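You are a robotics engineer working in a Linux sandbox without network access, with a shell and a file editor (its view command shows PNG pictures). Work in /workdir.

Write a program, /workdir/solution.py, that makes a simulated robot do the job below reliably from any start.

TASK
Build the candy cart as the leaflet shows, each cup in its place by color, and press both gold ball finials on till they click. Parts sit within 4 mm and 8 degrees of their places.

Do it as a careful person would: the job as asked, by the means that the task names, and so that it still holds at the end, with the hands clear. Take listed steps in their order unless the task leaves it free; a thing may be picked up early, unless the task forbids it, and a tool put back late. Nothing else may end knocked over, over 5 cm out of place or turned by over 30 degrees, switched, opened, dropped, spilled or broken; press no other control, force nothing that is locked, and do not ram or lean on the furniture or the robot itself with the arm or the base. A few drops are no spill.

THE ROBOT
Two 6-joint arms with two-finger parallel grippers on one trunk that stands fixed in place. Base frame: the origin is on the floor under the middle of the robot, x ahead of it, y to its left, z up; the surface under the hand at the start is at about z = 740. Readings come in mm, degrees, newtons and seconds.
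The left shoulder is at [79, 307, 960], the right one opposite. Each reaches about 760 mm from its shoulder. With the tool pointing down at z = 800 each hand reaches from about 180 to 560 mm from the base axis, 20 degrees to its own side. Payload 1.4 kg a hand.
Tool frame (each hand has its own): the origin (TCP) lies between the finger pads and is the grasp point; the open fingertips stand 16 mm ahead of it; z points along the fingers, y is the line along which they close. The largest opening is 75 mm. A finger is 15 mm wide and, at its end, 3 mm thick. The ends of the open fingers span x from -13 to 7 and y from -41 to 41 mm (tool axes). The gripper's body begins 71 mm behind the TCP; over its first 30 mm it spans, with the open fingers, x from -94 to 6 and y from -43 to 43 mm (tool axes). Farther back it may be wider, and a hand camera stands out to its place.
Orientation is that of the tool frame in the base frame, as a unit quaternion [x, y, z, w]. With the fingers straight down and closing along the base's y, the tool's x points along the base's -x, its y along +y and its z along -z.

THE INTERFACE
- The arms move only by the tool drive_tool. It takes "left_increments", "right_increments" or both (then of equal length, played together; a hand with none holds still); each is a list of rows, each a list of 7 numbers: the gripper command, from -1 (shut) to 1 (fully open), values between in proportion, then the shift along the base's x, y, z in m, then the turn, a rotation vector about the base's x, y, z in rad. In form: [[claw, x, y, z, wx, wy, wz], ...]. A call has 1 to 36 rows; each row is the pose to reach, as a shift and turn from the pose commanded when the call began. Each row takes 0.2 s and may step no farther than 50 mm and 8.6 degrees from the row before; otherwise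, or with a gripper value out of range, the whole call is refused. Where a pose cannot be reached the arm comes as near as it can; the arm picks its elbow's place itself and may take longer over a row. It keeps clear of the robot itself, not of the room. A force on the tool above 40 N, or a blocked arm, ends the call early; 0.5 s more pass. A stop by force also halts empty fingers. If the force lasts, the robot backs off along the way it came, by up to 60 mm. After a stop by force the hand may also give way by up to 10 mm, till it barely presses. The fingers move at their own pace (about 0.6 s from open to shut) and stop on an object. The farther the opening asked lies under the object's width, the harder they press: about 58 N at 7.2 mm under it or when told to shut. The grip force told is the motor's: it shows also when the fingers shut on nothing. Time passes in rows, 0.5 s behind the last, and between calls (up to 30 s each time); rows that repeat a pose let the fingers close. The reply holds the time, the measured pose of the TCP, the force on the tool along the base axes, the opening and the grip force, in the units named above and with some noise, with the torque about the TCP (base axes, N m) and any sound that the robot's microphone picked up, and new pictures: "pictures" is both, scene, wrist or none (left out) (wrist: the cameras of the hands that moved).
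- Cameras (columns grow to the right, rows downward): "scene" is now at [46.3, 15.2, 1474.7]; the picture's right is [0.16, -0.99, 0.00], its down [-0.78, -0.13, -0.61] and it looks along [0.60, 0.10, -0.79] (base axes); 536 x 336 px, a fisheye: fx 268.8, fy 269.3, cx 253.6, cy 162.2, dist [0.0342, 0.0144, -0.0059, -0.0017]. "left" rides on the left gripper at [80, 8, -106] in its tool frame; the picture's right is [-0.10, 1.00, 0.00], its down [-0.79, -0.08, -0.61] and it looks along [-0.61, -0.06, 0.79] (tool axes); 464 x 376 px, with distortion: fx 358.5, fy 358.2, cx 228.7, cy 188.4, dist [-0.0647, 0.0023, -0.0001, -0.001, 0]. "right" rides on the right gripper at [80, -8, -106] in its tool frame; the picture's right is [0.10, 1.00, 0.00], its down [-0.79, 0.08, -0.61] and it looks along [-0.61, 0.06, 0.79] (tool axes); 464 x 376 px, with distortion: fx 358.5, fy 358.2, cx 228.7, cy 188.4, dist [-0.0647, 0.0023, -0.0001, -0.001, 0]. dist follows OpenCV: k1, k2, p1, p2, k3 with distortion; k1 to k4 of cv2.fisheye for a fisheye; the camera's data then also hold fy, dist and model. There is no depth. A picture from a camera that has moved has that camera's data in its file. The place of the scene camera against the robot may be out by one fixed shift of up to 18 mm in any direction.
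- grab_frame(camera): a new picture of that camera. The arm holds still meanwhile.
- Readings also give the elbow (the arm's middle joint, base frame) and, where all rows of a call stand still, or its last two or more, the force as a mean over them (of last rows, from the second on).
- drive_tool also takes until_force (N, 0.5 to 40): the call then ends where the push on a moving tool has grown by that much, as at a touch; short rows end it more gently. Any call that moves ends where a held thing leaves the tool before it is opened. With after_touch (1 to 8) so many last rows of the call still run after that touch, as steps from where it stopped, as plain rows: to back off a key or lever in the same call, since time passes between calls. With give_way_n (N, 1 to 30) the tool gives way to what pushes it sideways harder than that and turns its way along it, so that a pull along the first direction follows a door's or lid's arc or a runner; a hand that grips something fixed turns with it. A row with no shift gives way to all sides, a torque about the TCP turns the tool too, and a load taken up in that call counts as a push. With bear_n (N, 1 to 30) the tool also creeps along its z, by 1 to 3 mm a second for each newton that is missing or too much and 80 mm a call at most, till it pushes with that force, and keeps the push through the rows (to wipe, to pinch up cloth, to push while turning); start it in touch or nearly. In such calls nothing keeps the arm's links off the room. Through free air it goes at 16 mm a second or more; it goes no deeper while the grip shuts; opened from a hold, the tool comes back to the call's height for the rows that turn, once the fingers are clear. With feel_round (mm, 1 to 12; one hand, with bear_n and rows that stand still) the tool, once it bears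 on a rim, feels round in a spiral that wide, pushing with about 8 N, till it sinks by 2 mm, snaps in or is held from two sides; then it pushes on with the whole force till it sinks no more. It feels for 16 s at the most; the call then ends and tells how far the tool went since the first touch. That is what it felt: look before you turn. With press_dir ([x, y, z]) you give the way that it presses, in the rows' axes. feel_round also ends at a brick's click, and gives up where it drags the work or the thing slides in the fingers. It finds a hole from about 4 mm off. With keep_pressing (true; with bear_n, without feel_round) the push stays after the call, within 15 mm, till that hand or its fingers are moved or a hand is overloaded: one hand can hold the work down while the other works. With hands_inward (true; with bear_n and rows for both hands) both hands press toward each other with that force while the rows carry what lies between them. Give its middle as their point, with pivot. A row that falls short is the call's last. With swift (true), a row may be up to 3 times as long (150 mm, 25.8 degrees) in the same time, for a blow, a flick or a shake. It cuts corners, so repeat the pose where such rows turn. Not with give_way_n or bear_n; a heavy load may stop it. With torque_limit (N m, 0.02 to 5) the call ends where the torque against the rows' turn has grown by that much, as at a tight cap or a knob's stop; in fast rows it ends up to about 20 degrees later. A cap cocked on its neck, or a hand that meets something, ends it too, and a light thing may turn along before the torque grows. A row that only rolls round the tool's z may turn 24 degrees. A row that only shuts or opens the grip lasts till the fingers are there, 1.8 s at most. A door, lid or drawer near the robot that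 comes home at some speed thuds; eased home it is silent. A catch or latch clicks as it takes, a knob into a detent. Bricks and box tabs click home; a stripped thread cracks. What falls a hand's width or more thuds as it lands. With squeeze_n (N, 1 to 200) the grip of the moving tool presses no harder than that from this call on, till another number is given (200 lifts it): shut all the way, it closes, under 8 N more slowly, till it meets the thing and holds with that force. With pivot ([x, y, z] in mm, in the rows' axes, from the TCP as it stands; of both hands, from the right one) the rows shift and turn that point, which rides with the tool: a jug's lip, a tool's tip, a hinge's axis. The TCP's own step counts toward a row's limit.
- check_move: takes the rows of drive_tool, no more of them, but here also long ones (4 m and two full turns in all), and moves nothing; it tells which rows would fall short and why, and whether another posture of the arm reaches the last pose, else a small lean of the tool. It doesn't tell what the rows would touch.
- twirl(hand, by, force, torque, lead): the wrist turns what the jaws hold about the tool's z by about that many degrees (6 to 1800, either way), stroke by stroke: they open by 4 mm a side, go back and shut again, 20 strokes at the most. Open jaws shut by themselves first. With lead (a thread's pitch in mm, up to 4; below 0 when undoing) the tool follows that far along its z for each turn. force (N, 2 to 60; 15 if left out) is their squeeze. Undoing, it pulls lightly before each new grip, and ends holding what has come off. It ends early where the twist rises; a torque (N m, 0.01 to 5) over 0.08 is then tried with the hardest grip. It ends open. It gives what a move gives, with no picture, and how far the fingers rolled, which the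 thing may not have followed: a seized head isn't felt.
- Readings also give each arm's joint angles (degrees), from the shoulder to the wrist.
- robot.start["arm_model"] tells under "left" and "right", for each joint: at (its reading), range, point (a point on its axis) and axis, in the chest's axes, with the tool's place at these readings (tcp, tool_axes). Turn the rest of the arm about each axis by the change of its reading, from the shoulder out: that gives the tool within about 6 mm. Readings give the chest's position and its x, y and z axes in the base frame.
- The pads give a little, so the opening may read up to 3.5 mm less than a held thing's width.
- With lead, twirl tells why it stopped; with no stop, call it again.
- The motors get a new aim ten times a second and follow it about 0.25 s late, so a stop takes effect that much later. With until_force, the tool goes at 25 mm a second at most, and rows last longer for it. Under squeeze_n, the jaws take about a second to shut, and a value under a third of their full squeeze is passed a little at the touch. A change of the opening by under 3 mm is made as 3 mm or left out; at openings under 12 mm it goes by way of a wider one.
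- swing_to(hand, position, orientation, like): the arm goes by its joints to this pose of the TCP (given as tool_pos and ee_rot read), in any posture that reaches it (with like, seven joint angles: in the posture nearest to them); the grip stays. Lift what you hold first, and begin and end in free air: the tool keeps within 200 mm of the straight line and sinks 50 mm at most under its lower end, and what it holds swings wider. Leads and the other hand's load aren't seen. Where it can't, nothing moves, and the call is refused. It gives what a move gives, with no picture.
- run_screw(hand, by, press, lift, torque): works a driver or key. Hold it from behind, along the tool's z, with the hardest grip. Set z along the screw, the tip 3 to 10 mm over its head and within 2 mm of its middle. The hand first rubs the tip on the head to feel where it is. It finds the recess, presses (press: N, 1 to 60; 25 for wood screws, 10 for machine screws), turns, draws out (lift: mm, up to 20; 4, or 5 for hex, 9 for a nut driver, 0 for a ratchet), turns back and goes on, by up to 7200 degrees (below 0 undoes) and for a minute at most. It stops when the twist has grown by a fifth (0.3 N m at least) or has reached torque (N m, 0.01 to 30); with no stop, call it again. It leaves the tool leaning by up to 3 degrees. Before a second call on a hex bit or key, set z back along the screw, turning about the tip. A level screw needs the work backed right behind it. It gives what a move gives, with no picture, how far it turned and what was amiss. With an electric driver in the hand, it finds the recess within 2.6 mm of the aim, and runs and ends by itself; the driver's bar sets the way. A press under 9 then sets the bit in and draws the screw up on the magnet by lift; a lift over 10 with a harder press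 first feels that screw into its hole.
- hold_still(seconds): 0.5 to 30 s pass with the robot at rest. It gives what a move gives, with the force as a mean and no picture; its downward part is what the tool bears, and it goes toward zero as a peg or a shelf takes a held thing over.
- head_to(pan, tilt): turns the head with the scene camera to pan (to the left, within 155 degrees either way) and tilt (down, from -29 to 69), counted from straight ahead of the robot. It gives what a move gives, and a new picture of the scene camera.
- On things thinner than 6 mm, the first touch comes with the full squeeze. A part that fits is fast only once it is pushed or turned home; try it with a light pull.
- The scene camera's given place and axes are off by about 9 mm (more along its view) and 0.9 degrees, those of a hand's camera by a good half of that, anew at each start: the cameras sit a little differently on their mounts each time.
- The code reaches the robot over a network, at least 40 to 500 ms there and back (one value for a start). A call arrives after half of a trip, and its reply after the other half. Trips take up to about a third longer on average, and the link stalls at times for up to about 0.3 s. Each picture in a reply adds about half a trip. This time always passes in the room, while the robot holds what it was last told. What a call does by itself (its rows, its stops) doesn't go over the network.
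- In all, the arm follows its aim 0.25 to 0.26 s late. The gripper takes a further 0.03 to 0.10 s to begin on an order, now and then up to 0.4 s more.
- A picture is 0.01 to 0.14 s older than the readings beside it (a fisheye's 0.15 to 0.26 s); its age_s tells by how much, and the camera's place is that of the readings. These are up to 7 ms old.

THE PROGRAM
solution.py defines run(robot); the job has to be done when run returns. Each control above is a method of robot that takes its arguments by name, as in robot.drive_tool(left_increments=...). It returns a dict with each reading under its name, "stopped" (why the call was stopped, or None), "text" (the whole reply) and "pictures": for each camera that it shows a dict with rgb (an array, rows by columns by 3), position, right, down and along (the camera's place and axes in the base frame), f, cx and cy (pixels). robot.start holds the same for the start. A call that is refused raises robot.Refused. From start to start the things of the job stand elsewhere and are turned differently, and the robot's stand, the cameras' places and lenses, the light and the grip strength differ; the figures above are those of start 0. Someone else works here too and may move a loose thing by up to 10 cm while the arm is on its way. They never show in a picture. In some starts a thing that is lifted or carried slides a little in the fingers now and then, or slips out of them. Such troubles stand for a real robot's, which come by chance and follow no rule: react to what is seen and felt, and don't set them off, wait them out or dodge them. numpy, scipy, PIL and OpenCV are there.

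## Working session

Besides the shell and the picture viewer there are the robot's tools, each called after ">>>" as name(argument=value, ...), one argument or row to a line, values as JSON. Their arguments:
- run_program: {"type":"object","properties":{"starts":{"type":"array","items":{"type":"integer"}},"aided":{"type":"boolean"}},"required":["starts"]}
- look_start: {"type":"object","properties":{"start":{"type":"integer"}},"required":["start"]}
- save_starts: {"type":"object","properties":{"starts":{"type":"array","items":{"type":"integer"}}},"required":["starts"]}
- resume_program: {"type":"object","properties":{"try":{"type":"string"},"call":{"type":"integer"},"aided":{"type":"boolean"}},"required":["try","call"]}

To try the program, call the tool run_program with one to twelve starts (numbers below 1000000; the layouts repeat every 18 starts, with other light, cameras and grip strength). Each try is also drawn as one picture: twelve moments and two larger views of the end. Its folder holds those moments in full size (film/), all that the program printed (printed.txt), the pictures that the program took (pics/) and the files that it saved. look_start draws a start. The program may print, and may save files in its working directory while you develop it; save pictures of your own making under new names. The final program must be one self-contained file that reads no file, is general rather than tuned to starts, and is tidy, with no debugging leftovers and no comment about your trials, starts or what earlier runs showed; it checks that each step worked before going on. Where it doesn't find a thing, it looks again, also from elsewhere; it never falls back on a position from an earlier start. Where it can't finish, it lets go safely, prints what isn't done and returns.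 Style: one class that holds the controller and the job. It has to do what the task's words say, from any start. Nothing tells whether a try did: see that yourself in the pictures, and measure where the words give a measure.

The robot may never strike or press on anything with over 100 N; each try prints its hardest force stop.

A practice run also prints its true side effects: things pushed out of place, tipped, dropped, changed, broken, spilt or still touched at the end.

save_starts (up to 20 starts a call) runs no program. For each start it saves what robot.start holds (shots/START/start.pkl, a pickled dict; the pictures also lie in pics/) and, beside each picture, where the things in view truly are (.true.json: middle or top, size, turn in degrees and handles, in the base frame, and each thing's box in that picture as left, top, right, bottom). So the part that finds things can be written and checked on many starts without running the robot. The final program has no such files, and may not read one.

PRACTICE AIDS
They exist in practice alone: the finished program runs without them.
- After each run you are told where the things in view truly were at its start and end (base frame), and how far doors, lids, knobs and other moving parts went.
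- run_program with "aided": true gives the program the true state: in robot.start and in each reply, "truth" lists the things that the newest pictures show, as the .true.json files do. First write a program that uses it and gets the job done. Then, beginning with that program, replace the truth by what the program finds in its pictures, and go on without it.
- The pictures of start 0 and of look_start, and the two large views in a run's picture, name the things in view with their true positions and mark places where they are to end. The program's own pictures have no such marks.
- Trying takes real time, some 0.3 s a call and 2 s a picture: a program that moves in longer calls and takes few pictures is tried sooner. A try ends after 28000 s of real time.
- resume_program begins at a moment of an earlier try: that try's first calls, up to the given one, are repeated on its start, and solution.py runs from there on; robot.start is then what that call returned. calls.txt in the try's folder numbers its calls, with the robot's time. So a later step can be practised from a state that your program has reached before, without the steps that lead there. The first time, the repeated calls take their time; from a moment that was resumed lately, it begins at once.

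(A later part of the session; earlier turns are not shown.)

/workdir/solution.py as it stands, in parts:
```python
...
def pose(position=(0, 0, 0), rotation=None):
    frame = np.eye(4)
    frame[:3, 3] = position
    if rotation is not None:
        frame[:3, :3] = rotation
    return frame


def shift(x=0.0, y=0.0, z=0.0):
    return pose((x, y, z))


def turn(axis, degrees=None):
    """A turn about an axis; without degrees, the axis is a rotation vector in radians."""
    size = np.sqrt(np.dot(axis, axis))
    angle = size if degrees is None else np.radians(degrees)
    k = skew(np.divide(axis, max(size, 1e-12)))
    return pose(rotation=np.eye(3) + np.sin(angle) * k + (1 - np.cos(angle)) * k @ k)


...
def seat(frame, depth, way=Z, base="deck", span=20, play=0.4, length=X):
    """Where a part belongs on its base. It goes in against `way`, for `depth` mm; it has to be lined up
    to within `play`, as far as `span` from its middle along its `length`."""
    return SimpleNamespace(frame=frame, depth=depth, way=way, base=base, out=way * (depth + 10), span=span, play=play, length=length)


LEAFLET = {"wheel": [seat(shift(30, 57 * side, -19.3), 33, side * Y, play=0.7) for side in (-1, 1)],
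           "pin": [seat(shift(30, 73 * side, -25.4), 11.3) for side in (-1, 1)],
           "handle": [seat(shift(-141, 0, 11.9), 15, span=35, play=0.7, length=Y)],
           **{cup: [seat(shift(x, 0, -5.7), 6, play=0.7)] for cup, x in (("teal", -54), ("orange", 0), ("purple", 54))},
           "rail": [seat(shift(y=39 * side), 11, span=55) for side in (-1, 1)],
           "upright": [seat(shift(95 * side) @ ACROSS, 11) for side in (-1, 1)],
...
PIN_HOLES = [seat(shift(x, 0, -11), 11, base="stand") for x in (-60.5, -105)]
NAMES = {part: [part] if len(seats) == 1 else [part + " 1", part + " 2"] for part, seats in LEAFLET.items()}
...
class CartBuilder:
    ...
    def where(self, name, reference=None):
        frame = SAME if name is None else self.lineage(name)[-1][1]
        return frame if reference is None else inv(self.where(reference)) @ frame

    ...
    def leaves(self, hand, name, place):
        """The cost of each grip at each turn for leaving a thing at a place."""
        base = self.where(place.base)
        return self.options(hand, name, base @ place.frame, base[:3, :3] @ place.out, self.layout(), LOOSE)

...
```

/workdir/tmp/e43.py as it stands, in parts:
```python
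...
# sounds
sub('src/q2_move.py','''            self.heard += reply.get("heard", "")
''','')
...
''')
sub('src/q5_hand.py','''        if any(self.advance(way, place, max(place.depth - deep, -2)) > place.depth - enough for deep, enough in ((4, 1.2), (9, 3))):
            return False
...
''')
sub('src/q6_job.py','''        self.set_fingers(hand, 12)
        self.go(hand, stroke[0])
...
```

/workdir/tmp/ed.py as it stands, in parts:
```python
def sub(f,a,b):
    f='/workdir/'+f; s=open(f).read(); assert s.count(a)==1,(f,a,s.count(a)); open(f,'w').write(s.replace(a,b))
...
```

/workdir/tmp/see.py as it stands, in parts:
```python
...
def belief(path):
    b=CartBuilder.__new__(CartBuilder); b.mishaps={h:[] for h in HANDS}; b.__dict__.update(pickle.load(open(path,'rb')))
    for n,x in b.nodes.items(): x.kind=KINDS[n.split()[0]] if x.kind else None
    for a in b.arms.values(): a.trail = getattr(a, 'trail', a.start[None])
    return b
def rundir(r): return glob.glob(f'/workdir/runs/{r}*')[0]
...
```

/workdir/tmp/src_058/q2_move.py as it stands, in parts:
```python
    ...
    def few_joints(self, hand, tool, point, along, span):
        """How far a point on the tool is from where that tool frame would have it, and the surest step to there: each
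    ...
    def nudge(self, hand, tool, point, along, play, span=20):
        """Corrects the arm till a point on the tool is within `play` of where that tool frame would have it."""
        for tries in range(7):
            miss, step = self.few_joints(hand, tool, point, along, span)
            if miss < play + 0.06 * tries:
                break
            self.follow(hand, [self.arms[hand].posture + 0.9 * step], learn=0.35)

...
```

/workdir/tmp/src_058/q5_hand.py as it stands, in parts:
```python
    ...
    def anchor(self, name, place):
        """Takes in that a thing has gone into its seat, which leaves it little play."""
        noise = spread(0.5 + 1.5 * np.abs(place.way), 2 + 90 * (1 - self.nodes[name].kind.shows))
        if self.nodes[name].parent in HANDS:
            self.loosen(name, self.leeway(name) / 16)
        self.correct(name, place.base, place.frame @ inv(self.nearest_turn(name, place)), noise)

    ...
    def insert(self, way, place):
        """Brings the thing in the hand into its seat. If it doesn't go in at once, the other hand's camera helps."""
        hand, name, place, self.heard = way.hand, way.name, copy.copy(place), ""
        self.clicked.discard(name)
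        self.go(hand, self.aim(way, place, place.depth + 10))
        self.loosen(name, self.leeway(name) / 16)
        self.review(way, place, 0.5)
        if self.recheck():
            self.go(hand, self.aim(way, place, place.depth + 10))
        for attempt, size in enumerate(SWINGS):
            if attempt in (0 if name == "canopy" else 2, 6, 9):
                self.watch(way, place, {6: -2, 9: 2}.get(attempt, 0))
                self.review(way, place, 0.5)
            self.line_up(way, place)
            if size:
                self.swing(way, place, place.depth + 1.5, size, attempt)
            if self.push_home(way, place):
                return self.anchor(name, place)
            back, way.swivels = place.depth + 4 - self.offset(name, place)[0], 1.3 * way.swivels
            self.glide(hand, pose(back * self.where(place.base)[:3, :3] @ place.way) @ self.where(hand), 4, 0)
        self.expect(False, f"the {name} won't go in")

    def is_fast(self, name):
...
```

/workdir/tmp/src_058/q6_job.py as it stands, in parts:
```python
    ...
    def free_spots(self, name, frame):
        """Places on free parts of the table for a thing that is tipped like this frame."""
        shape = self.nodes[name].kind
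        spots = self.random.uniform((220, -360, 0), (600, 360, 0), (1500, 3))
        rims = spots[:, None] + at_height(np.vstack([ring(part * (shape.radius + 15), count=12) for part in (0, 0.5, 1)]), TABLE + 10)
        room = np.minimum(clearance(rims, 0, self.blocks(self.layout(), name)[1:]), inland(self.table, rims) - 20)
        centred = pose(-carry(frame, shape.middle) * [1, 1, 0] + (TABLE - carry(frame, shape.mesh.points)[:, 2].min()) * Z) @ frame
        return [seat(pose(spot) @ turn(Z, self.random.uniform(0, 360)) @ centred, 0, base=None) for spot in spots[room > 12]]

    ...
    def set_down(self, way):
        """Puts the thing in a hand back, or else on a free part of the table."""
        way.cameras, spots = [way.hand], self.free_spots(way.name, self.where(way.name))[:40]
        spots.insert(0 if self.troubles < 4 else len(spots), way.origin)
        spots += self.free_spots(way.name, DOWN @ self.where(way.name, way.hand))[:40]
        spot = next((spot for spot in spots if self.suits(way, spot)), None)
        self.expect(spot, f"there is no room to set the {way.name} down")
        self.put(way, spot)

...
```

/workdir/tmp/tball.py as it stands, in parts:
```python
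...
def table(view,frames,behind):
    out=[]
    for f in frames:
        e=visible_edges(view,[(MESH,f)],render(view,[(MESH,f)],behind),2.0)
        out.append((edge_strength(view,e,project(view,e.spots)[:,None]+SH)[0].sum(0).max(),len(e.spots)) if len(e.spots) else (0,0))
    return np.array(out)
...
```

```bash
cd /workdir/tmp; export OMP_NUM_THREADS=1; python3 - <<'E'
from ed import *
sub('src/q2_move.py','''would have it."""
        for tries in range(7):
            miss, step = self.few_joints(hand, tool, point, along, span)
            if miss < play + 0.06 * tries:
''','''would have it, or at least near."""
        for tries in range(11):
            miss, step = self.few_joints(hand, tool, point, along, span)
            if miss < play + 0.06 * tries + 1.2 * (tries > 6):
''')
sub('src/q5_hand.py','''                return self.anchor(name, place)
''','''                return self.anchor(name, place)
            if name in NAMES["pin"] and place.base == "deck":  # a pin slides off the round axle on the side on which it misses
                slid = np.clip((self.where(name, "deck") - place.frame)[0, 3], -4, 4)
                place.frame = shift(-slid / 4 * (abs(slid) > 1.4)) @ place.frame
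''')
sub('src/q6_job.py','''        """Puts the thing in a hand back, or else on a free part of the table."""
        way.cameras, spots = [way.hand], self.free_spots(way.name, self.where(way.name))[:40]
        spots.insert(0 if self.troubles < 4 else len(spots), way.origin)
''','''        """Puts the thing in a hand back, or else on a free part of the table. A pin would topple, so it goes into a hole."""
        way.cameras, spots = [way.hand], self.free_spots(way.name, self.where(way.name))[:40]
        homes = PIN_HOLES if way.name in NAMES["pin"] else [way.origin]
        spots = homes + spots if self.troubles < 4 else spots + homes
''')
sub('src/q6_job.py','''        """Places on free parts of the table for a thing that is tipped like this frame."""''','''        """Places on free parts of the table for a thing that is tipped like this frame, the roomy ones first."""''')
sub('src/q6_job.py','''        return [seat(pose(spot) @ turn(Z, self.random.uniform(0, 360)) @ centred, 0, base=None) for spot in spots[room > 12]]''',
'''        spots = np.vstack([spots[room > 28], spots[(room > 12) & (room <= 28)]])
        return [seat(pose(spot) @ turn(Z, self.random.uniform(0, 360)) @ centred, 0, base=None) for spot in spots]''')
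E
cat > t144.py <<'E'
from see import *
b=belief(rundir('063_start144')+'/post203.pkl'); b.troubles=1
way=b.ways['left']; print(way.name,way.number,[ (round(b.leaves('left',way.name,p)[way.number].min(),1)) for p in PIN_HOLES])
for n in ('pin 1','teal','canopy','ball 1','wheel 1'):
    t=time.time(); s=b.free_spots(n,b.where(n)); print(n,len(s),[p.frame[:2,3].round() for p in s[:6]],round(time.time()-t,1))
b=belief(rundir('063_start144')+'/post411.pkl'); way=b.ways['left']; print(way.name,way.number,[ (round(b.leaves('left',way.name,p)[way.number].min(),1)) for p in PIN_HOLES], (b.where(way.name,'deck')-LEAFLET['pin'][0].frame)[0,3])
E
python3 t144.py; echo '{}' > cfg.json; python3 build.py; python3 tidy.py; cp ../solution.py final_064.py
```

```text
pin 2 8 [np.float64(inf), np.float64(inf)]
pin 1 205 [array([ 419., -296.]), array([ 437., -292.]), array([ 317., -308.]), array([307., 141.]), array([452., 118.]), array([435., 105.])] 0.0
teal 151 [array([ 420., -279.]), array([ 415., -252.]), array([ 424., -237.]), array([403., 129.]), array([457.,  94.]), array([429., 113.])] 0.0
canopy 35 [array([ 572., -305.]), array([ 568., -345.]), array([ 580., -317.]), array([ 581., -278.]), array([ 559., -317.]), array([ 576., -344.])] 0.0
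ball 1 280 [array([ 456., -326.]), array([407., 126.]), array([400., 114.]), array([420., 119.]), array([ 453., -288.]), array([ 461., -317.])] 0.0
wheel 1 37 [array([331., -81.]), array([ 335., -110.]), array([346., -75.]), array([ 343., -114.]), array([354., -75.]), array([ 460., -300.])] 0.0
pin 1 9 [np.float64(1.8), np.float64(2.1)] -8.507537171434933
2342 lines
unused ['__init__']
attrs never read []
classes ['CartBuilder']
long []
io ['.load(hand)', '.load(hand):']
comments ['# A face is (outlines, colour): the first outline runs anticlockwise, the others are holes', "# A body is (mesh, frame), with the frame given in the camera's axes.", 'cup.mesh.patches[-1] = cup.mesh.patches[-2]  # the candy has no sharp edge against the wal', 'cup.mesh.colours[1:33] *= 2  # the wall stands out from what lies in the shade of the hand', 'if name in NAMES["pin"] and place.base == "deck":  # a pin slides off the round axle on th']
```

```bash
cd /workdir; wc -l solution.py; cmp solution.py tmp/final_064.py && echo same; python3 -c "import ast;ast.parse(open('solution.py').read());print('ok')"; ls runs | tail -5
```

```text
2342 solution.py
same
ok
060_start144
060_start145
061_start144
062_start144
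063_start144
```

>>> run_program(
  starts=[146,147,148],
)

```text
start 146: the program ran to its end; ended at 1243 s after 634 calls; force stops 0; side effects: none; picture: runs/064_start146/film.png
truly, at the start (base frame, mm): plywood cart deck middle [651.0, 12.0, 784.0], turned 94.0 degrees; pink cart wheel middle [395.0, 357.0, 791.0], turned -90.0 degrees; white scalloped rail middle [455.0, 305.0, 765.0], turned -90.0 degrees; white cart upright middle [580.0, 350.0, 817.0], turned -90.0 degrees; pink cart wheel middle [395.0, 253.0, 791.0], turned -90.0 degrees; white scalloped rail middle [515.0, 305.0, 765.0], turned -90.0 degrees; white cart upright middle [580.0, 260.0, 817.0], turned -90.0 degrees; teal candy cup middle [427.0, -162.0, 757.0], turned -14.0 degrees; orange candy cup middle [514.0, -409.0, 757.0], turned -120.0 degrees; purple candy cup middle [667.0, -198.0, 757.0], turned 81.0 degrees; striped canopy middle [762.0, -320.0, 759.0], turned -176.0 degrees; candy chalkboard middle [385.0, -237.0, 784.0], turned -90.0 degrees; cart handle middle [375.0, 70.0, 761.0], turned 0.0 degrees; gold ball finial middle [437.0, -305.0, 751.0], turned 79.0 degrees; gold ball finial middle [382.0, -484.0, 751.0], turned 129.0 degrees; white balloon collar middle [430.0, 695.0, 749.0], turned -90.0 degrees
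truly, at the end (base frame, mm): plywood cart deck middle [488.0, -71.0, 784.0], turned -15.0 degrees; pink cart wheel middle [553.0, -29.0, 786.0], turned 165.0 degrees; white scalloped rail middle [520.0, -39.0, 812.0], turned 165.0 degrees; white cart upright middle [601.0, -101.0, 864.0], turned -105.0 degrees; pink cart wheel middle [524.0, -139.0, 786.0], turned 165.0 degrees; gold axle pin middle [557.0, -14.0, 794.0], turned 25.0 degrees; white scalloped rail middle [500.0, -114.0, 812.0], turned 165.0 degrees; white cart upright middle [418.0, -53.0, 864.0], turned -104.0 degrees; teal candy cup middle [457.0, -62.0, 817.0], turned 16.0 degrees; orange candy cup middle [510.0, -76.0, 817.0], turned -91.0 degrees; purple candy cup middle [563.0, -90.0, 817.0], turned 88.0 degrees; striped canopy middle [509.0, -76.0, 920.0], turned 166.0 degrees; candy chalkboard middle [509.0, -77.0, 965.0], turned 165.0 degrees; cart handle middle [373.0, -42.0, 818.0], turned -15.0 degrees; gold ball finial middle [601.0, -101.0, 935.0], turned 4.0 degrees; gold ball finial middle [418.0, -53.0, 935.0], turned -173.0 degrees
the purple isn't where it was
The cart is built.

start 147: the program ran to its end; ended at 1207 s after 592 calls; force stops 0; side effects: none; picture: runs/064_start147/film.png
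truly, at the start (base frame, mm): plywood cart deck middle [502.0, 118.0, 784.0], turned -98.0 degrees; pink cart wheel middle [345.0, 407.0, 791.0], turned -90.0 degrees; gold axle pin middle [640.0, 22.0, 754.0], turned -30.0 degrees; white scalloped rail middle [405.0, 355.0, 765.0], turned -90.0 degrees; white cart upright middle [530.0, 400.0, 817.0], turned -90.0 degrees; pink cart wheel middle [345.0, 303.0, 791.0], turned -90.0 degrees; gold axle pin middle [286.0, -51.0, 754.0], turned 48.0 degrees; white scalloped rail middle [465.0, 355.0, 765.0], turned -90.0 degrees; white cart upright middle [530.0, 310.0, 817.0], turned -90.0 degrees; teal candy cup middle [402.0, -229.0, 757.0], turned -174.0 degrees; orange candy cup middle [476.0, -344.0, 757.0], turned 80.0 degrees; purple candy cup middle [407.0, -62.0, 757.0], turned 97.0 degrees; striped canopy middle [556.0, -175.0, 759.0], turned 91.0 degrees; candy chalkboard middle [335.0, -187.0, 784.0], turned -90.0 degrees; cart handle middle [325.0, 120.0, 761.0], turned 0.0 degrees; gold ball finial middle [363.0, -290.0, 751.0], turned 41.0 degrees
truly, at the end (base frame, mm): plywood cart deck middle [444.0, 125.0, 784.0], turned -75.0 degrees; pink cart wheel middle [402.0, 59.0, 786.0], turned 105.0 degrees; gold axle pin middle [387.0, 55.0, 794.0], turned 48.0 degrees; white scalloped rail middle [487.0, 113.0, 812.0], turned 105.0 degrees; white cart upright middle [474.0, 11.0, 864.0], turned -165.0 degrees; pink cart wheel middle [512.0, 89.0, 786.0], turned 105.0 degrees; white scalloped rail middle [412.0, 93.0, 812.0], turned 105.0 degrees; white cart upright middle [425.0, 195.0, 864.0], turned -165.0 degrees; teal candy cup middle [435.0, 156.0, 817.0], turned 180.0 degrees; orange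 candy cup middle [450.0, 103.0, 817.0], turned -159.0 degrees; purple candy cup middle [463.0, 52.0, 817.0], turned 163.0 degrees; striped canopy middle [450.0, 103.0, 920.0], turned 105.0 degrees; candy chalkboard middle [450.0, 103.0, 965.0], turned -75.0 degrees; cart handle middle [413.0, 240.0, 818.0], turned 105.0 degrees; gold ball finial middle [425.0, 195.0, 935.0], turned 118.0 degrees; gold ball finial middle [474.0, 11.0, 935.0], turned -58.0 degrees
something near the orange has moved
The cart is built.

start 148: the program ran to its end; ended at 1125 s after 621 calls; force stops 0; side effects: none; picture: runs/064_start148/film.png
truly, at the start (base frame, mm): plywood cart deck middle [500.0, 157.0, 784.0], turned -90.0 degrees; pink cart wheel middle [345.0, 457.0, 791.0], turned -90.0 degrees; gold axle pin middle [598.0, -44.0, 754.0], turned 90.0 degrees; white scalloped rail middle [405.0, 405.0, 765.0], turned -90.0 degrees; white cart upright middle [530.0, 450.0, 817.0], turned -90.0 degrees; pink cart wheel middle [345.0, 353.0, 791.0], turned -90.0 degrees; gold axle pin middle [366.0, 125.0, 754.0], turned -94.0 degrees; white scalloped rail middle [465.0, 405.0, 765.0], turned -90.0 degrees; white cart upright middle [530.0, 360.0, 817.0], turned -90.0 degrees; teal candy cup middle [381.0, -216.0, 757.0], turned 129.0 degrees; orange candy cup middle [394.0, -353.0, 757.0], turned -144.0 degrees; purple candy cup middle [473.0, -27.0, 757.0], turned 33.0 degrees; striped canopy middle [525.0, -199.0, 759.0], turned -92.0 degrees; candy chalkboard middle [335.0, -137.0, 784.0], turned -90.0 degrees; cart handle middle [325.0, 170.0, 761.0], turned 0.0 degrees; gold ball finial middle [292.0, -238.0, 751.0], turned -135.0 degrees
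truly, at the end (base frame, mm): plywood cart deck middle [509.0, 167.0, 784.0], turned -164.0 degrees; pink cart wheel middle [474.0, 97.0, 786.0], turned -164.0 degrees; white scalloped rail middle [477.0, 198.0, 812.0], turned -165.0 degrees; white cart upright middle [579.0, 186.0, 864.0], turned -74.0 degrees; pink cart wheel middle [443.0, 208.0, 786.0], turned 16.0 degrees; gold axle pin middle [438.0, 223.0, 794.0], turned 128.0 degrees; white scalloped rail middle [498.0, 123.0, 812.0], turned -164.0 degrees; white cart upright middle [396.0, 135.0, 864.0], turned -74.0 degrees; teal candy cup middle [540.0, 175.0, 817.0], turned 143.0 degrees; orange candy cup middle [488.0, 161.0, 817.0], turned -145.0 degrees; purple candy cup middle [435.0, 147.0, 817.0], turned 63.0 degrees; striped canopy middle [488.0, 161.0, 920.0], turned -165.0 degrees; candy chalkboard middle [488.0, 160.0, 965.0], turned 15.0 degrees; cart handle middle [623.0, 198.0, 818.0], turned 15.0 degrees; gold ball finial middle [579.0, 186.0, 935.0], turned -89.0 degrees; gold ball finial middle [396.0, 135.0, 935.0], turned -107.0 degrees
The cart is built.
```

View /workdir/runs/064_start146/film.png

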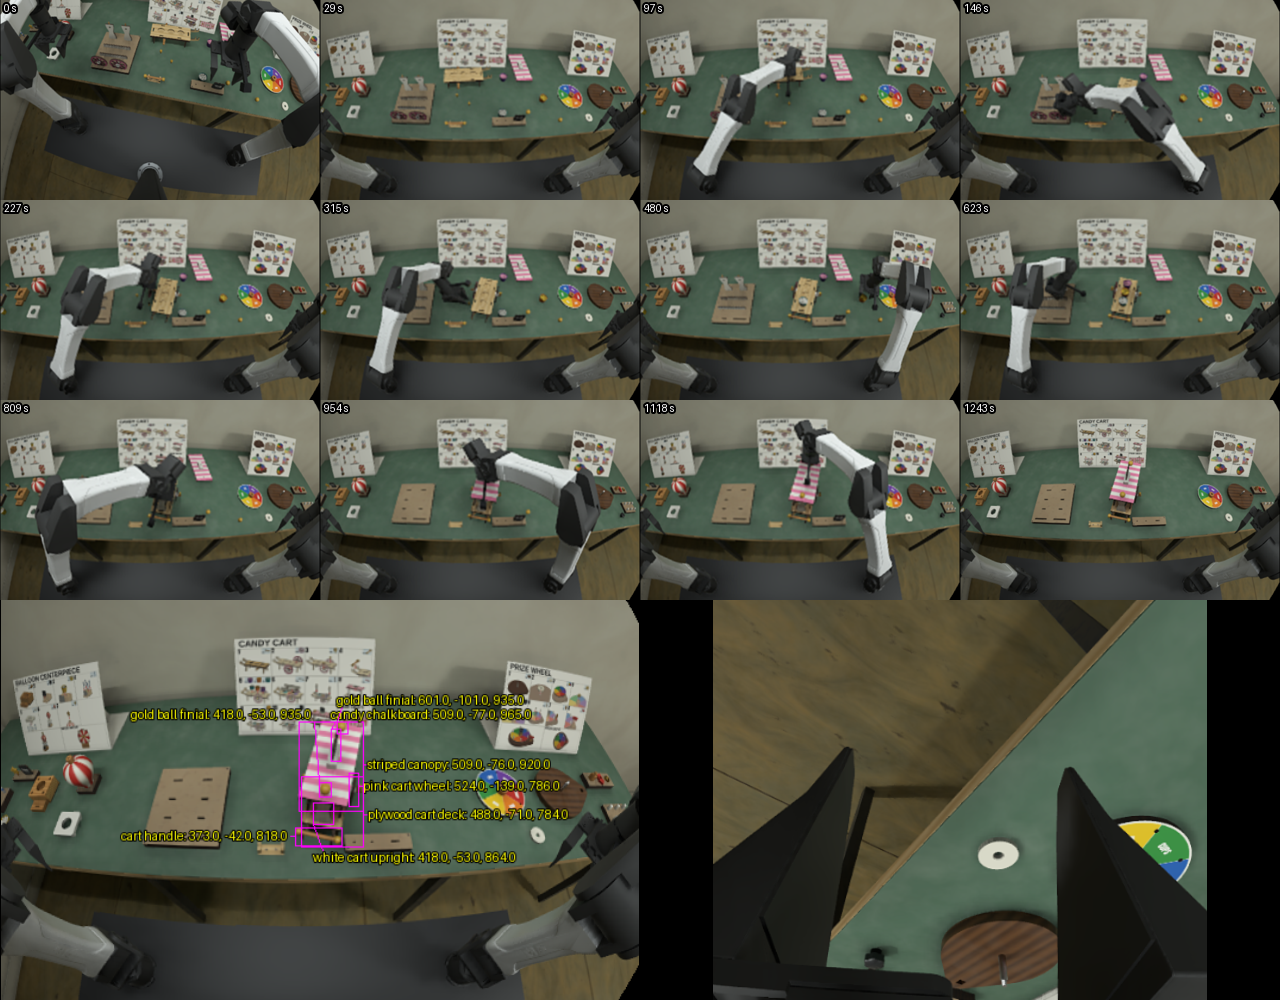

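View /workdir/runs/064_start147/film.png

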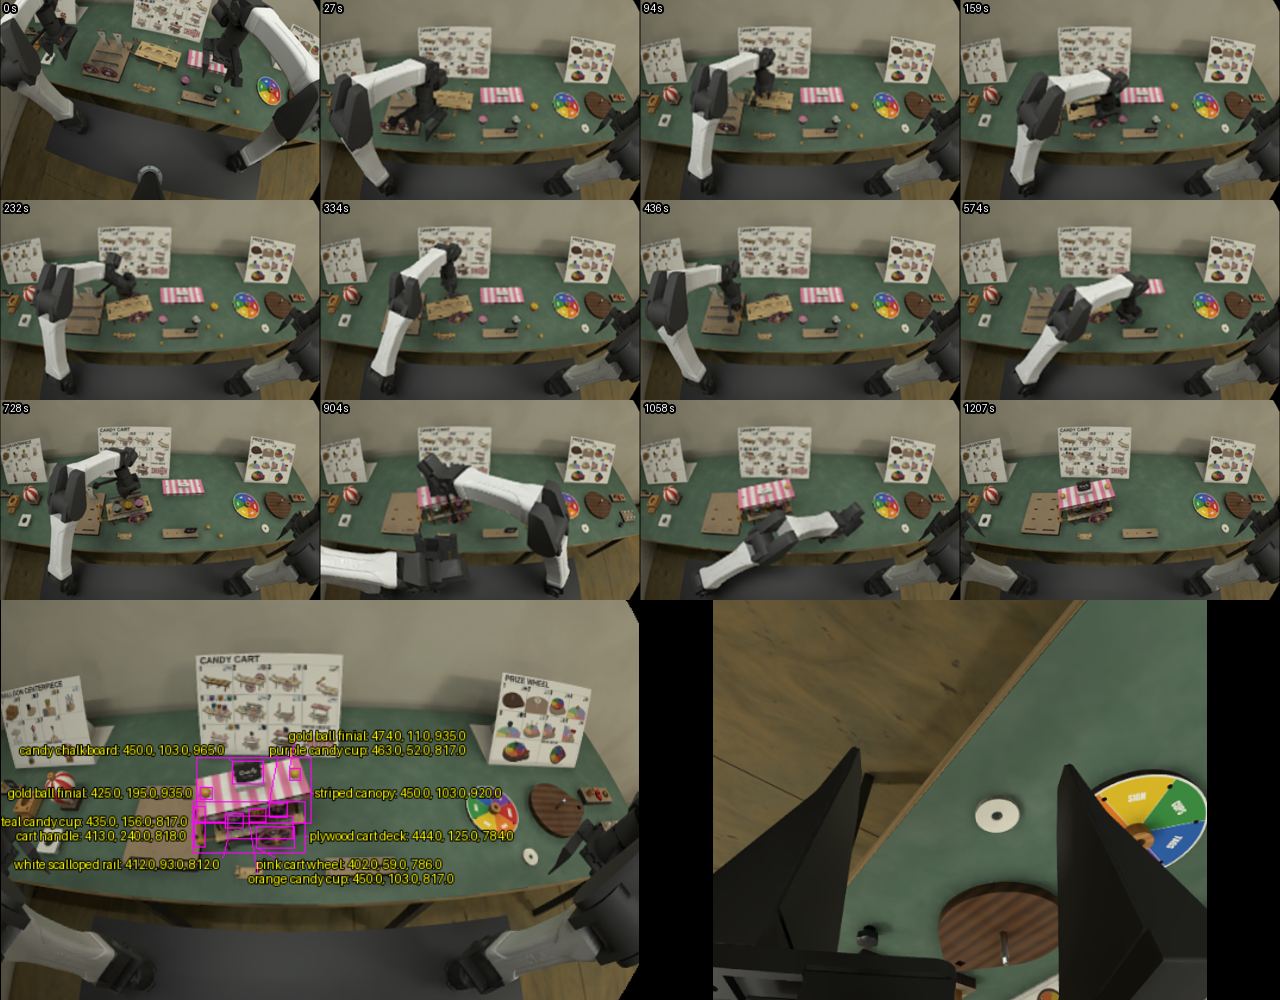

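View /workdir/runs/064_start148/film.png

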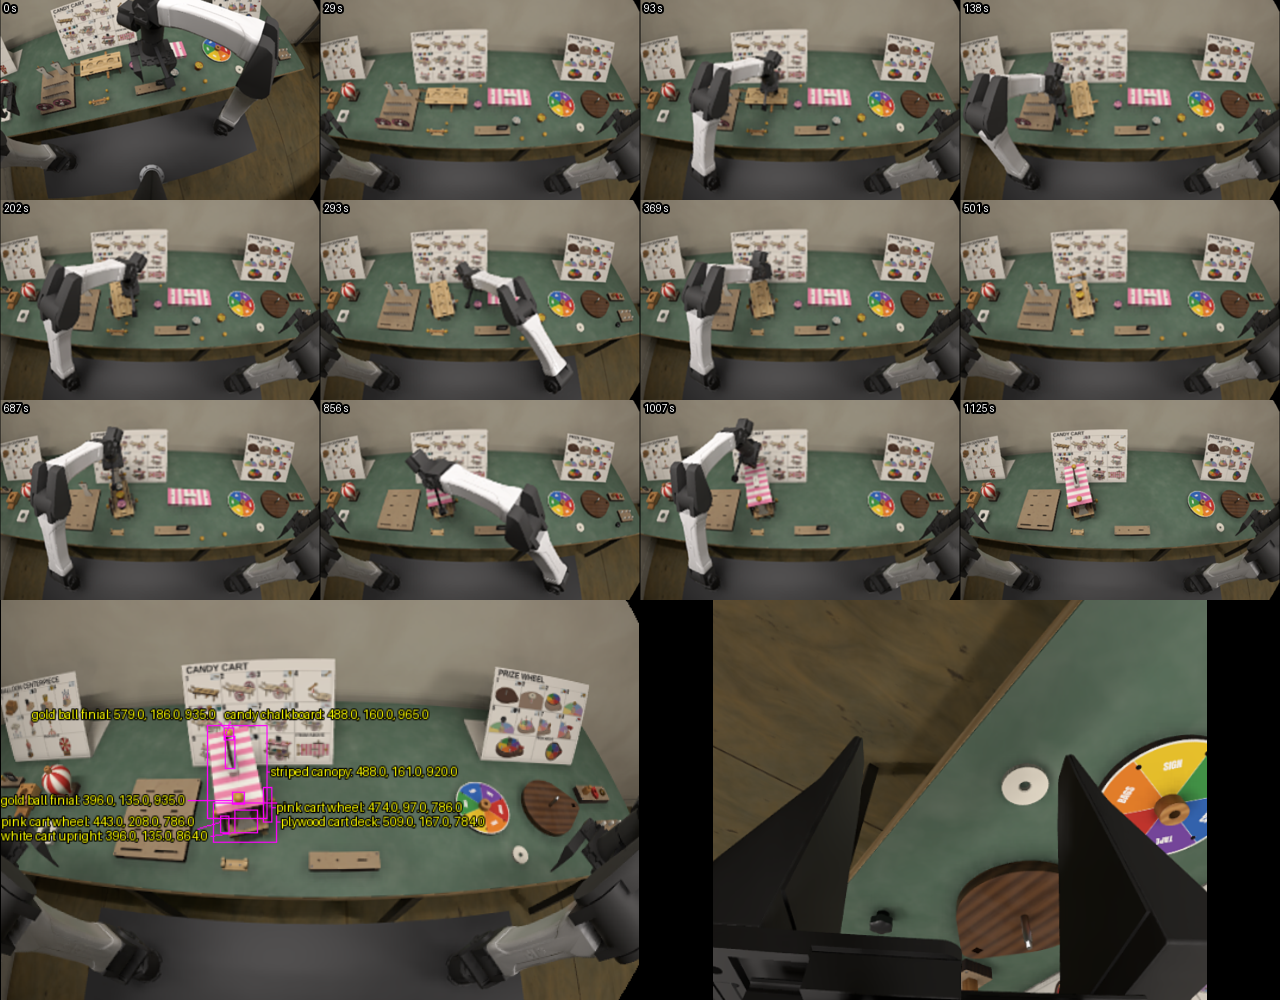

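```bash
cd /workdir; cat tmp/end.py; for s in 146 147 148; do echo $s; grep -ci click runs/064_start$s/calls.txt; cat runs/064_start$s/printed.txt; ls runs/064_start$s; done
```

```text
import sys,glob,cv2,numpy as np
ims=[]
for d in sorted(glob.glob(f'/workdir/runs/{sys.argv[1]}*')):
    if len(sys.argv)>2 and d.split('start')[-1] not in sys.argv[2:]: continue
    im=cv2.imread(sorted(glob.glob(d+'/film/*.png'))[-1]); h,w=im.shape[:2]
    ims.append(cv2.resize(im[int(h*.2):int(h*.75),int(w*.3):int(w*.7)],(480,int(480*h*.55/(w*.4))),interpolation=cv2.INTER_CUBIC))
cv2.imwrite('/tmp/see.png',np.hstack(ims)); print(h,w)
146
0
the purple isn't where it was
The cart is built.
calls.txt
film
film.png
pics
printed.txt
solution.py
147
0
something near the orange has moved
The cart is built.
calls.txt
film
film.png
pics
printed.txt
solution.py
148
0
The cart is built.
calls.txt
film
film.png
pics
printed.txt
solution.py
```

>>> run_program(
  starts=[149,150,151,152],
)

```text
start 149: the program ran to its end; ended at 1079 s after 559 calls; force stops 0; side effects: none; picture: runs/065_start149/film.png
truly, at the start (base frame, mm): plywood cart deck middle [514.0, 76.0, 784.0], turned 95.0 degrees; pink cart wheel middle [345.0, 357.0, 791.0], turned -90.0 degrees; gold axle pin middle [443.0, -410.0, 754.0], turned -1.0 degrees; white scalloped rail middle [405.0, 305.0, 765.0], turned -90.0 degrees; white cart upright middle [530.0, 350.0, 817.0], turned -90.0 degrees; pink cart wheel middle [345.0, 253.0, 791.0], turned -90.0 degrees; gold axle pin middle [439.0, -108.0, 754.0], turned 94.0 degrees; white scalloped rail middle [465.0, 305.0, 765.0], turned -90.0 degrees; white cart upright middle [530.0, 260.0, 817.0], turned -90.0 degrees; teal candy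 cup middle [400.0, -207.0, 757.0], turned 79.0 degrees; orange candy cup middle [451.0, -287.0, 757.0], turned 16.0 degrees; purple candy cup middle [491.0, -194.0, 757.0], turned 1.0 degrees; striped canopy middle [590.0, -282.0, 759.0], turned 90.0 degrees; candy chalkboard middle [335.0, -237.0, 784.0], turned -90.0 degrees; cart handle middle [325.0, 70.0, 761.0], turned 0.0 degrees; gold ball finial middle [302.0, -321.0, 751.0], turned -78.0 degrees
truly, at the end (base frame, mm): plywood cart deck middle [486.0, 4.0, 784.0], turned 135.0 degrees; pink cart wheel middle [408.0, 0.0, 786.0], turned -45.0 degrees; white scalloped rail middle [442.0, -8.0, 812.0], turned 135.0 degrees; white cart upright middle [537.0, -47.0, 864.0], turned -134.0 degrees; pink cart wheel middle [488.0, 82.0, 786.0], turned -45.0 degrees; gold axle pin middle [499.0, 93.0, 794.0], turned -42.0 degrees; white scalloped rail middle [496.0, 48.0, 812.0], turned -45.0 degrees; white cart upright middle [402.0, 86.0, 864.0], turned -135.0 degrees; teal candy cup middle [507.0, -19.0, 817.0], turned 121.0 degrees; orange candy cup middle [470.0, 20.0, 817.0], turned -47.0 degrees; purple candy cup middle [431.0, 58.0, 817.0], turned 17.0 degrees; striped canopy middle [470.0, 20.0, 921.0], turned 136.0 degrees; candy chalkboard middle [470.0, 20.0, 965.0], turned -44.0 degrees; cart handle middle [570.0, -80.0, 818.0], turned -45.0 degrees; gold ball finial middle [537.0, -46.0, 935.0], turned -136.0 degrees; gold ball finial middle [402.0, 86.0, 935.0], turned 17.0 degrees
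the deck isn't where it was
The cart is built.

start 150: the program ran to its end; ended at 1363 s after 762 calls; force stops 0; side effects: none; picture: runs/065_start150/film.png
truly, at the start (base frame, mm): plywood cart deck middle [527.0, 103.0, 784.0], turned 112.0 degrees; pink cart wheel middle [345.0, 407.0, 791.0], turned -90.0 degrees; white scalloped rail middle [405.0, 355.0, 765.0], turned -90.0 degrees; white cart upright middle [530.0, 400.0, 817.0], turned -90.0 degrees; pink cart wheel middle [345.0, 303.0, 791.0], turned -90.0 degrees; white scalloped rail middle [465.0, 355.0, 765.0], turned -90.0 degrees; white cart upright middle [530.0, 310.0, 817.0], turned -90.0 degrees; teal candy cup middle [460.0, -206.0, 757.0], turned -98.0 degrees; orange candy cup middle [319.0, -354.0, 757.0], turned 97.0 degrees; purple candy cup middle [416.0, -131.0, 757.0], turned -53.0 degrees; striped canopy middle [722.0, -284.0, 759.0], turned -32.0 degrees; candy chalkboard middle [335.0, -187.0, 784.0], turned -90.0 degrees; cart handle middle [325.0, 120.0, 761.0], turned 0.0 degrees; gold ball finial middle [456.0, -262.0, 751.0], turned 10.0 degrees; gold ball finial middle [351.0, -248.0, 751.0], turned -45.0 degrees; white bearing disc middle [335.0, -645.0, 744.0], turned -90.0 degrees
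truly, at the end (base frame, mm): plywood cart deck middle [389.0, 30.0, 784.0], turned 30.0 degrees; pink cart wheel middle [406.0, 106.0, 786.0], turned 30.0 degrees; gold axle pin middle [399.0, 120.0, 794.0], turned 102.0 degrees; white scalloped rail middle [390.0, 75.0, 812.0], turned -150.0 degrees; white cart upright middle [491.0, 89.0, 864.0], turned 120.0 degrees; pink cart wheel middle [464.0, 6.0, 786.0], turned -150.0 degrees; white scalloped rail middle [428.0, 7.0, 812.0], turned -150.0 degrees; white cart upright middle [326.0, -6.0, 864.0], turned -60.0 degrees; teal candy cup middle [361.0, 15.0, 817.0], turned -91.0 degrees; orange candy cup middle [409.0, 40.0, 817.0], turned 179.0 degrees; purple candy cup middle [455.0, 67.0, 817.0], turned -9.0 degrees; striped canopy middle [408.0, 42.0, 920.0], turned 30.0 degrees; candy chalkboard middle [408.0, 42.0, 965.0], turned -150.0 degrees; cart handle middle [288.0, -30.0, 818.0], turned 30.0 degrees; gold ball finial middle [491.0, 89.0, 935.0], turned -33.0 degrees; gold ball finial middle [326.0, -6.0, 935.0], turned 60.0 degrees
the right arm was held up
The cart is built.

start 151: the program ran to its end; ended at 1128 s after 562 calls; force stops 0; side effects: none; picture: runs/065_start151/film.png
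truly, at the start (base frame, mm): plywood cart deck middle [510.0, 89.0, 784.0], turned -86.0 degrees; pink cart wheel middle [345.0, 407.0, 791.0], turned -90.0 degrees; gold axle pin middle [452.0, -128.0, 754.0], turned -169.0 degrees; white scalloped rail middle [405.0, 355.0, 765.0], turned -90.0 degrees; white cart upright middle [530.0, 400.0, 817.0], turned -90.0 degrees; pink cart wheel middle [345.0, 303.0, 791.0], turned -90.0 degrees; gold axle pin middle [482.0, -110.0, 754.0], turned 104.0 degrees; white scalloped rail middle [465.0, 355.0, 765.0], turned -90.0 degrees; white cart upright middle [530.0, 310.0, 817.0], turned -90.0 degrees; teal candy cup middle [438.0, -204.0, 757.0], turned -152.0 degrees; orange candy cup middle [473.0, -351.0, 757.0], turned -58.0 degrees; purple candy cup middle [312.0, -11.0, 757.0], turned 85.0 degrees; striped canopy middle [606.0, -246.0, 759.0], turned -80.0 degrees; candy chalkboard middle [335.0, -187.0, 784.0], turned -90.0 degrees; cart handle middle [325.0, 120.0, 761.0], turned 0.0 degrees; gold ball finial middle [290.0, -193.0, 751.0], turned -108.0 degrees
truly, at the end (base frame, mm): plywood cart deck middle [490.0, 99.0, 784.0], turned 179.0 degrees; pink cart wheel middle [436.0, 43.0, 786.0], turned 179.0 degrees; white scalloped rail middle [468.0, 139.0, 812.0], turned 179.0 degrees; white cart upright middle [563.0, 98.0, 864.0], turned -91.0 degrees; pink cart wheel middle [438.0, 157.0, 786.0], turned -1.0 degrees; white scalloped rail middle [467.0, 61.0, 812.0], turned 179.0 degrees; white cart upright middle [372.0, 102.0, 864.0], turned -91.0 degrees; teal candy cup middle [522.0, 99.0, 817.0], turned -155.0 degrees; orange candy cup middle [468.0, 100.0, 817.0], turned -78.0 degrees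; purple candy cup middle [414.0, 100.0, 817.0], turned 117.0 degrees; striped canopy middle [468.0, 100.0, 920.0], turned -1.0 degrees; candy chalkboard middle [468.0, 101.0, 965.0], turned -1.0 degrees; cart handle middle [609.0, 97.0, 818.0], turned -1.0 degrees; gold ball finial middle [563.0, 98.0, 935.0], turned -81.0 degrees; gold ball finial middle [372.0, 102.0, 935.0], turned 142.0 degrees; white bearing disc middle [335.0, -645.0, 744.0], turned -90.0 degrees
The cart is built.

start 152: the program ran to its end; ended at 1221 s after 693 calls; force stops 0; side effects: none; picture: runs/065_start152/film.png
truly, at the start (base frame, mm): plywood cart deck middle [557.0, 121.0, 784.0], turned 99.0 degrees; pink cart wheel middle [395.0, 407.0, 791.0], turned -90.0 degrees; white scalloped rail middle [455.0, 355.0, 765.0], turned -90.0 degrees; white cart upright middle [580.0, 400.0, 817.0], turned -90.0 degrees; pink cart wheel middle [395.0, 303.0, 791.0], turned -90.0 degrees; gold axle pin middle [354.0, -347.0, 754.0], turned 47.0 degrees; white scalloped rail middle [515.0, 355.0, 765.0], turned -90.0 degrees; white cart upright middle [580.0, 310.0, 817.0], turned -90.0 degrees; teal candy cup middle [450.0, -255.0, 757.0], turned -80.0 degrees; orange candy cup middle [465.0, -377.0, 757.0], turned 107.0 degrees; purple candy cup middle [552.0, -118.0, 757.0], turned -99.0 degrees; striped canopy middle [684.0, -286.0, 759.0], turned -33.0 degrees; candy chalkboard middle [385.0, -187.0, 784.0], turned -90.0 degrees; cart handle middle [375.0, 120.0, 761.0], turned 0.0 degrees; gold ball finial middle [476.0, -178.0, 751.0], turned -58.0 degrees; gold ball finial middle [397.0, -298.0, 751.0], turned 176.0 degrees
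truly, at the end (base frame, mm): plywood cart deck middle [404.0, -16.0, 784.0], turned 1.0 degrees; pink cart wheel middle [458.0, -73.0, 786.0], turned -180.0 degrees; white scalloped rail middle [428.0, -55.0, 812.0], turned -179.0 degrees; white cart upright middle [522.0, -14.0, 864.0], turned -89.0 degrees; pink cart wheel middle [456.0, 42.0, 786.0], turned -179.0 degrees; white scalloped rail middle [426.0, 23.0, 812.0], turned -179.0 degrees; white cart upright middle [332.0, -18.0, 864.0], turned -89.0 degrees; teal candy cup middle [372.0, -17.0, 817.0], turned -34.0 degrees; orange candy cup middle [427.0, -16.0, 817.0], turned 159.0 degrees; purple candy cup middle [481.0, -15.0, 817.0], turned -127.0 degrees; striped canopy middle [427.0, -16.0, 920.0], turned 1.0 degrees; candy chalkboard middle [427.0, -16.0, 965.0], turned -179.0 degrees; cart handle middle [286.0, -20.0, 818.0], turned 1.0 degrees; gold ball finial middle [522.0, -14.0, 935.0], turned -74.0 degrees; gold ball finial middle [332.0, -18.0, 935.0], turned -140.0 degrees; white bearing disc middle [385.0, -645.0, 744.0], turned -90.0 degrees
the left arm was held up
The cart is built.
```

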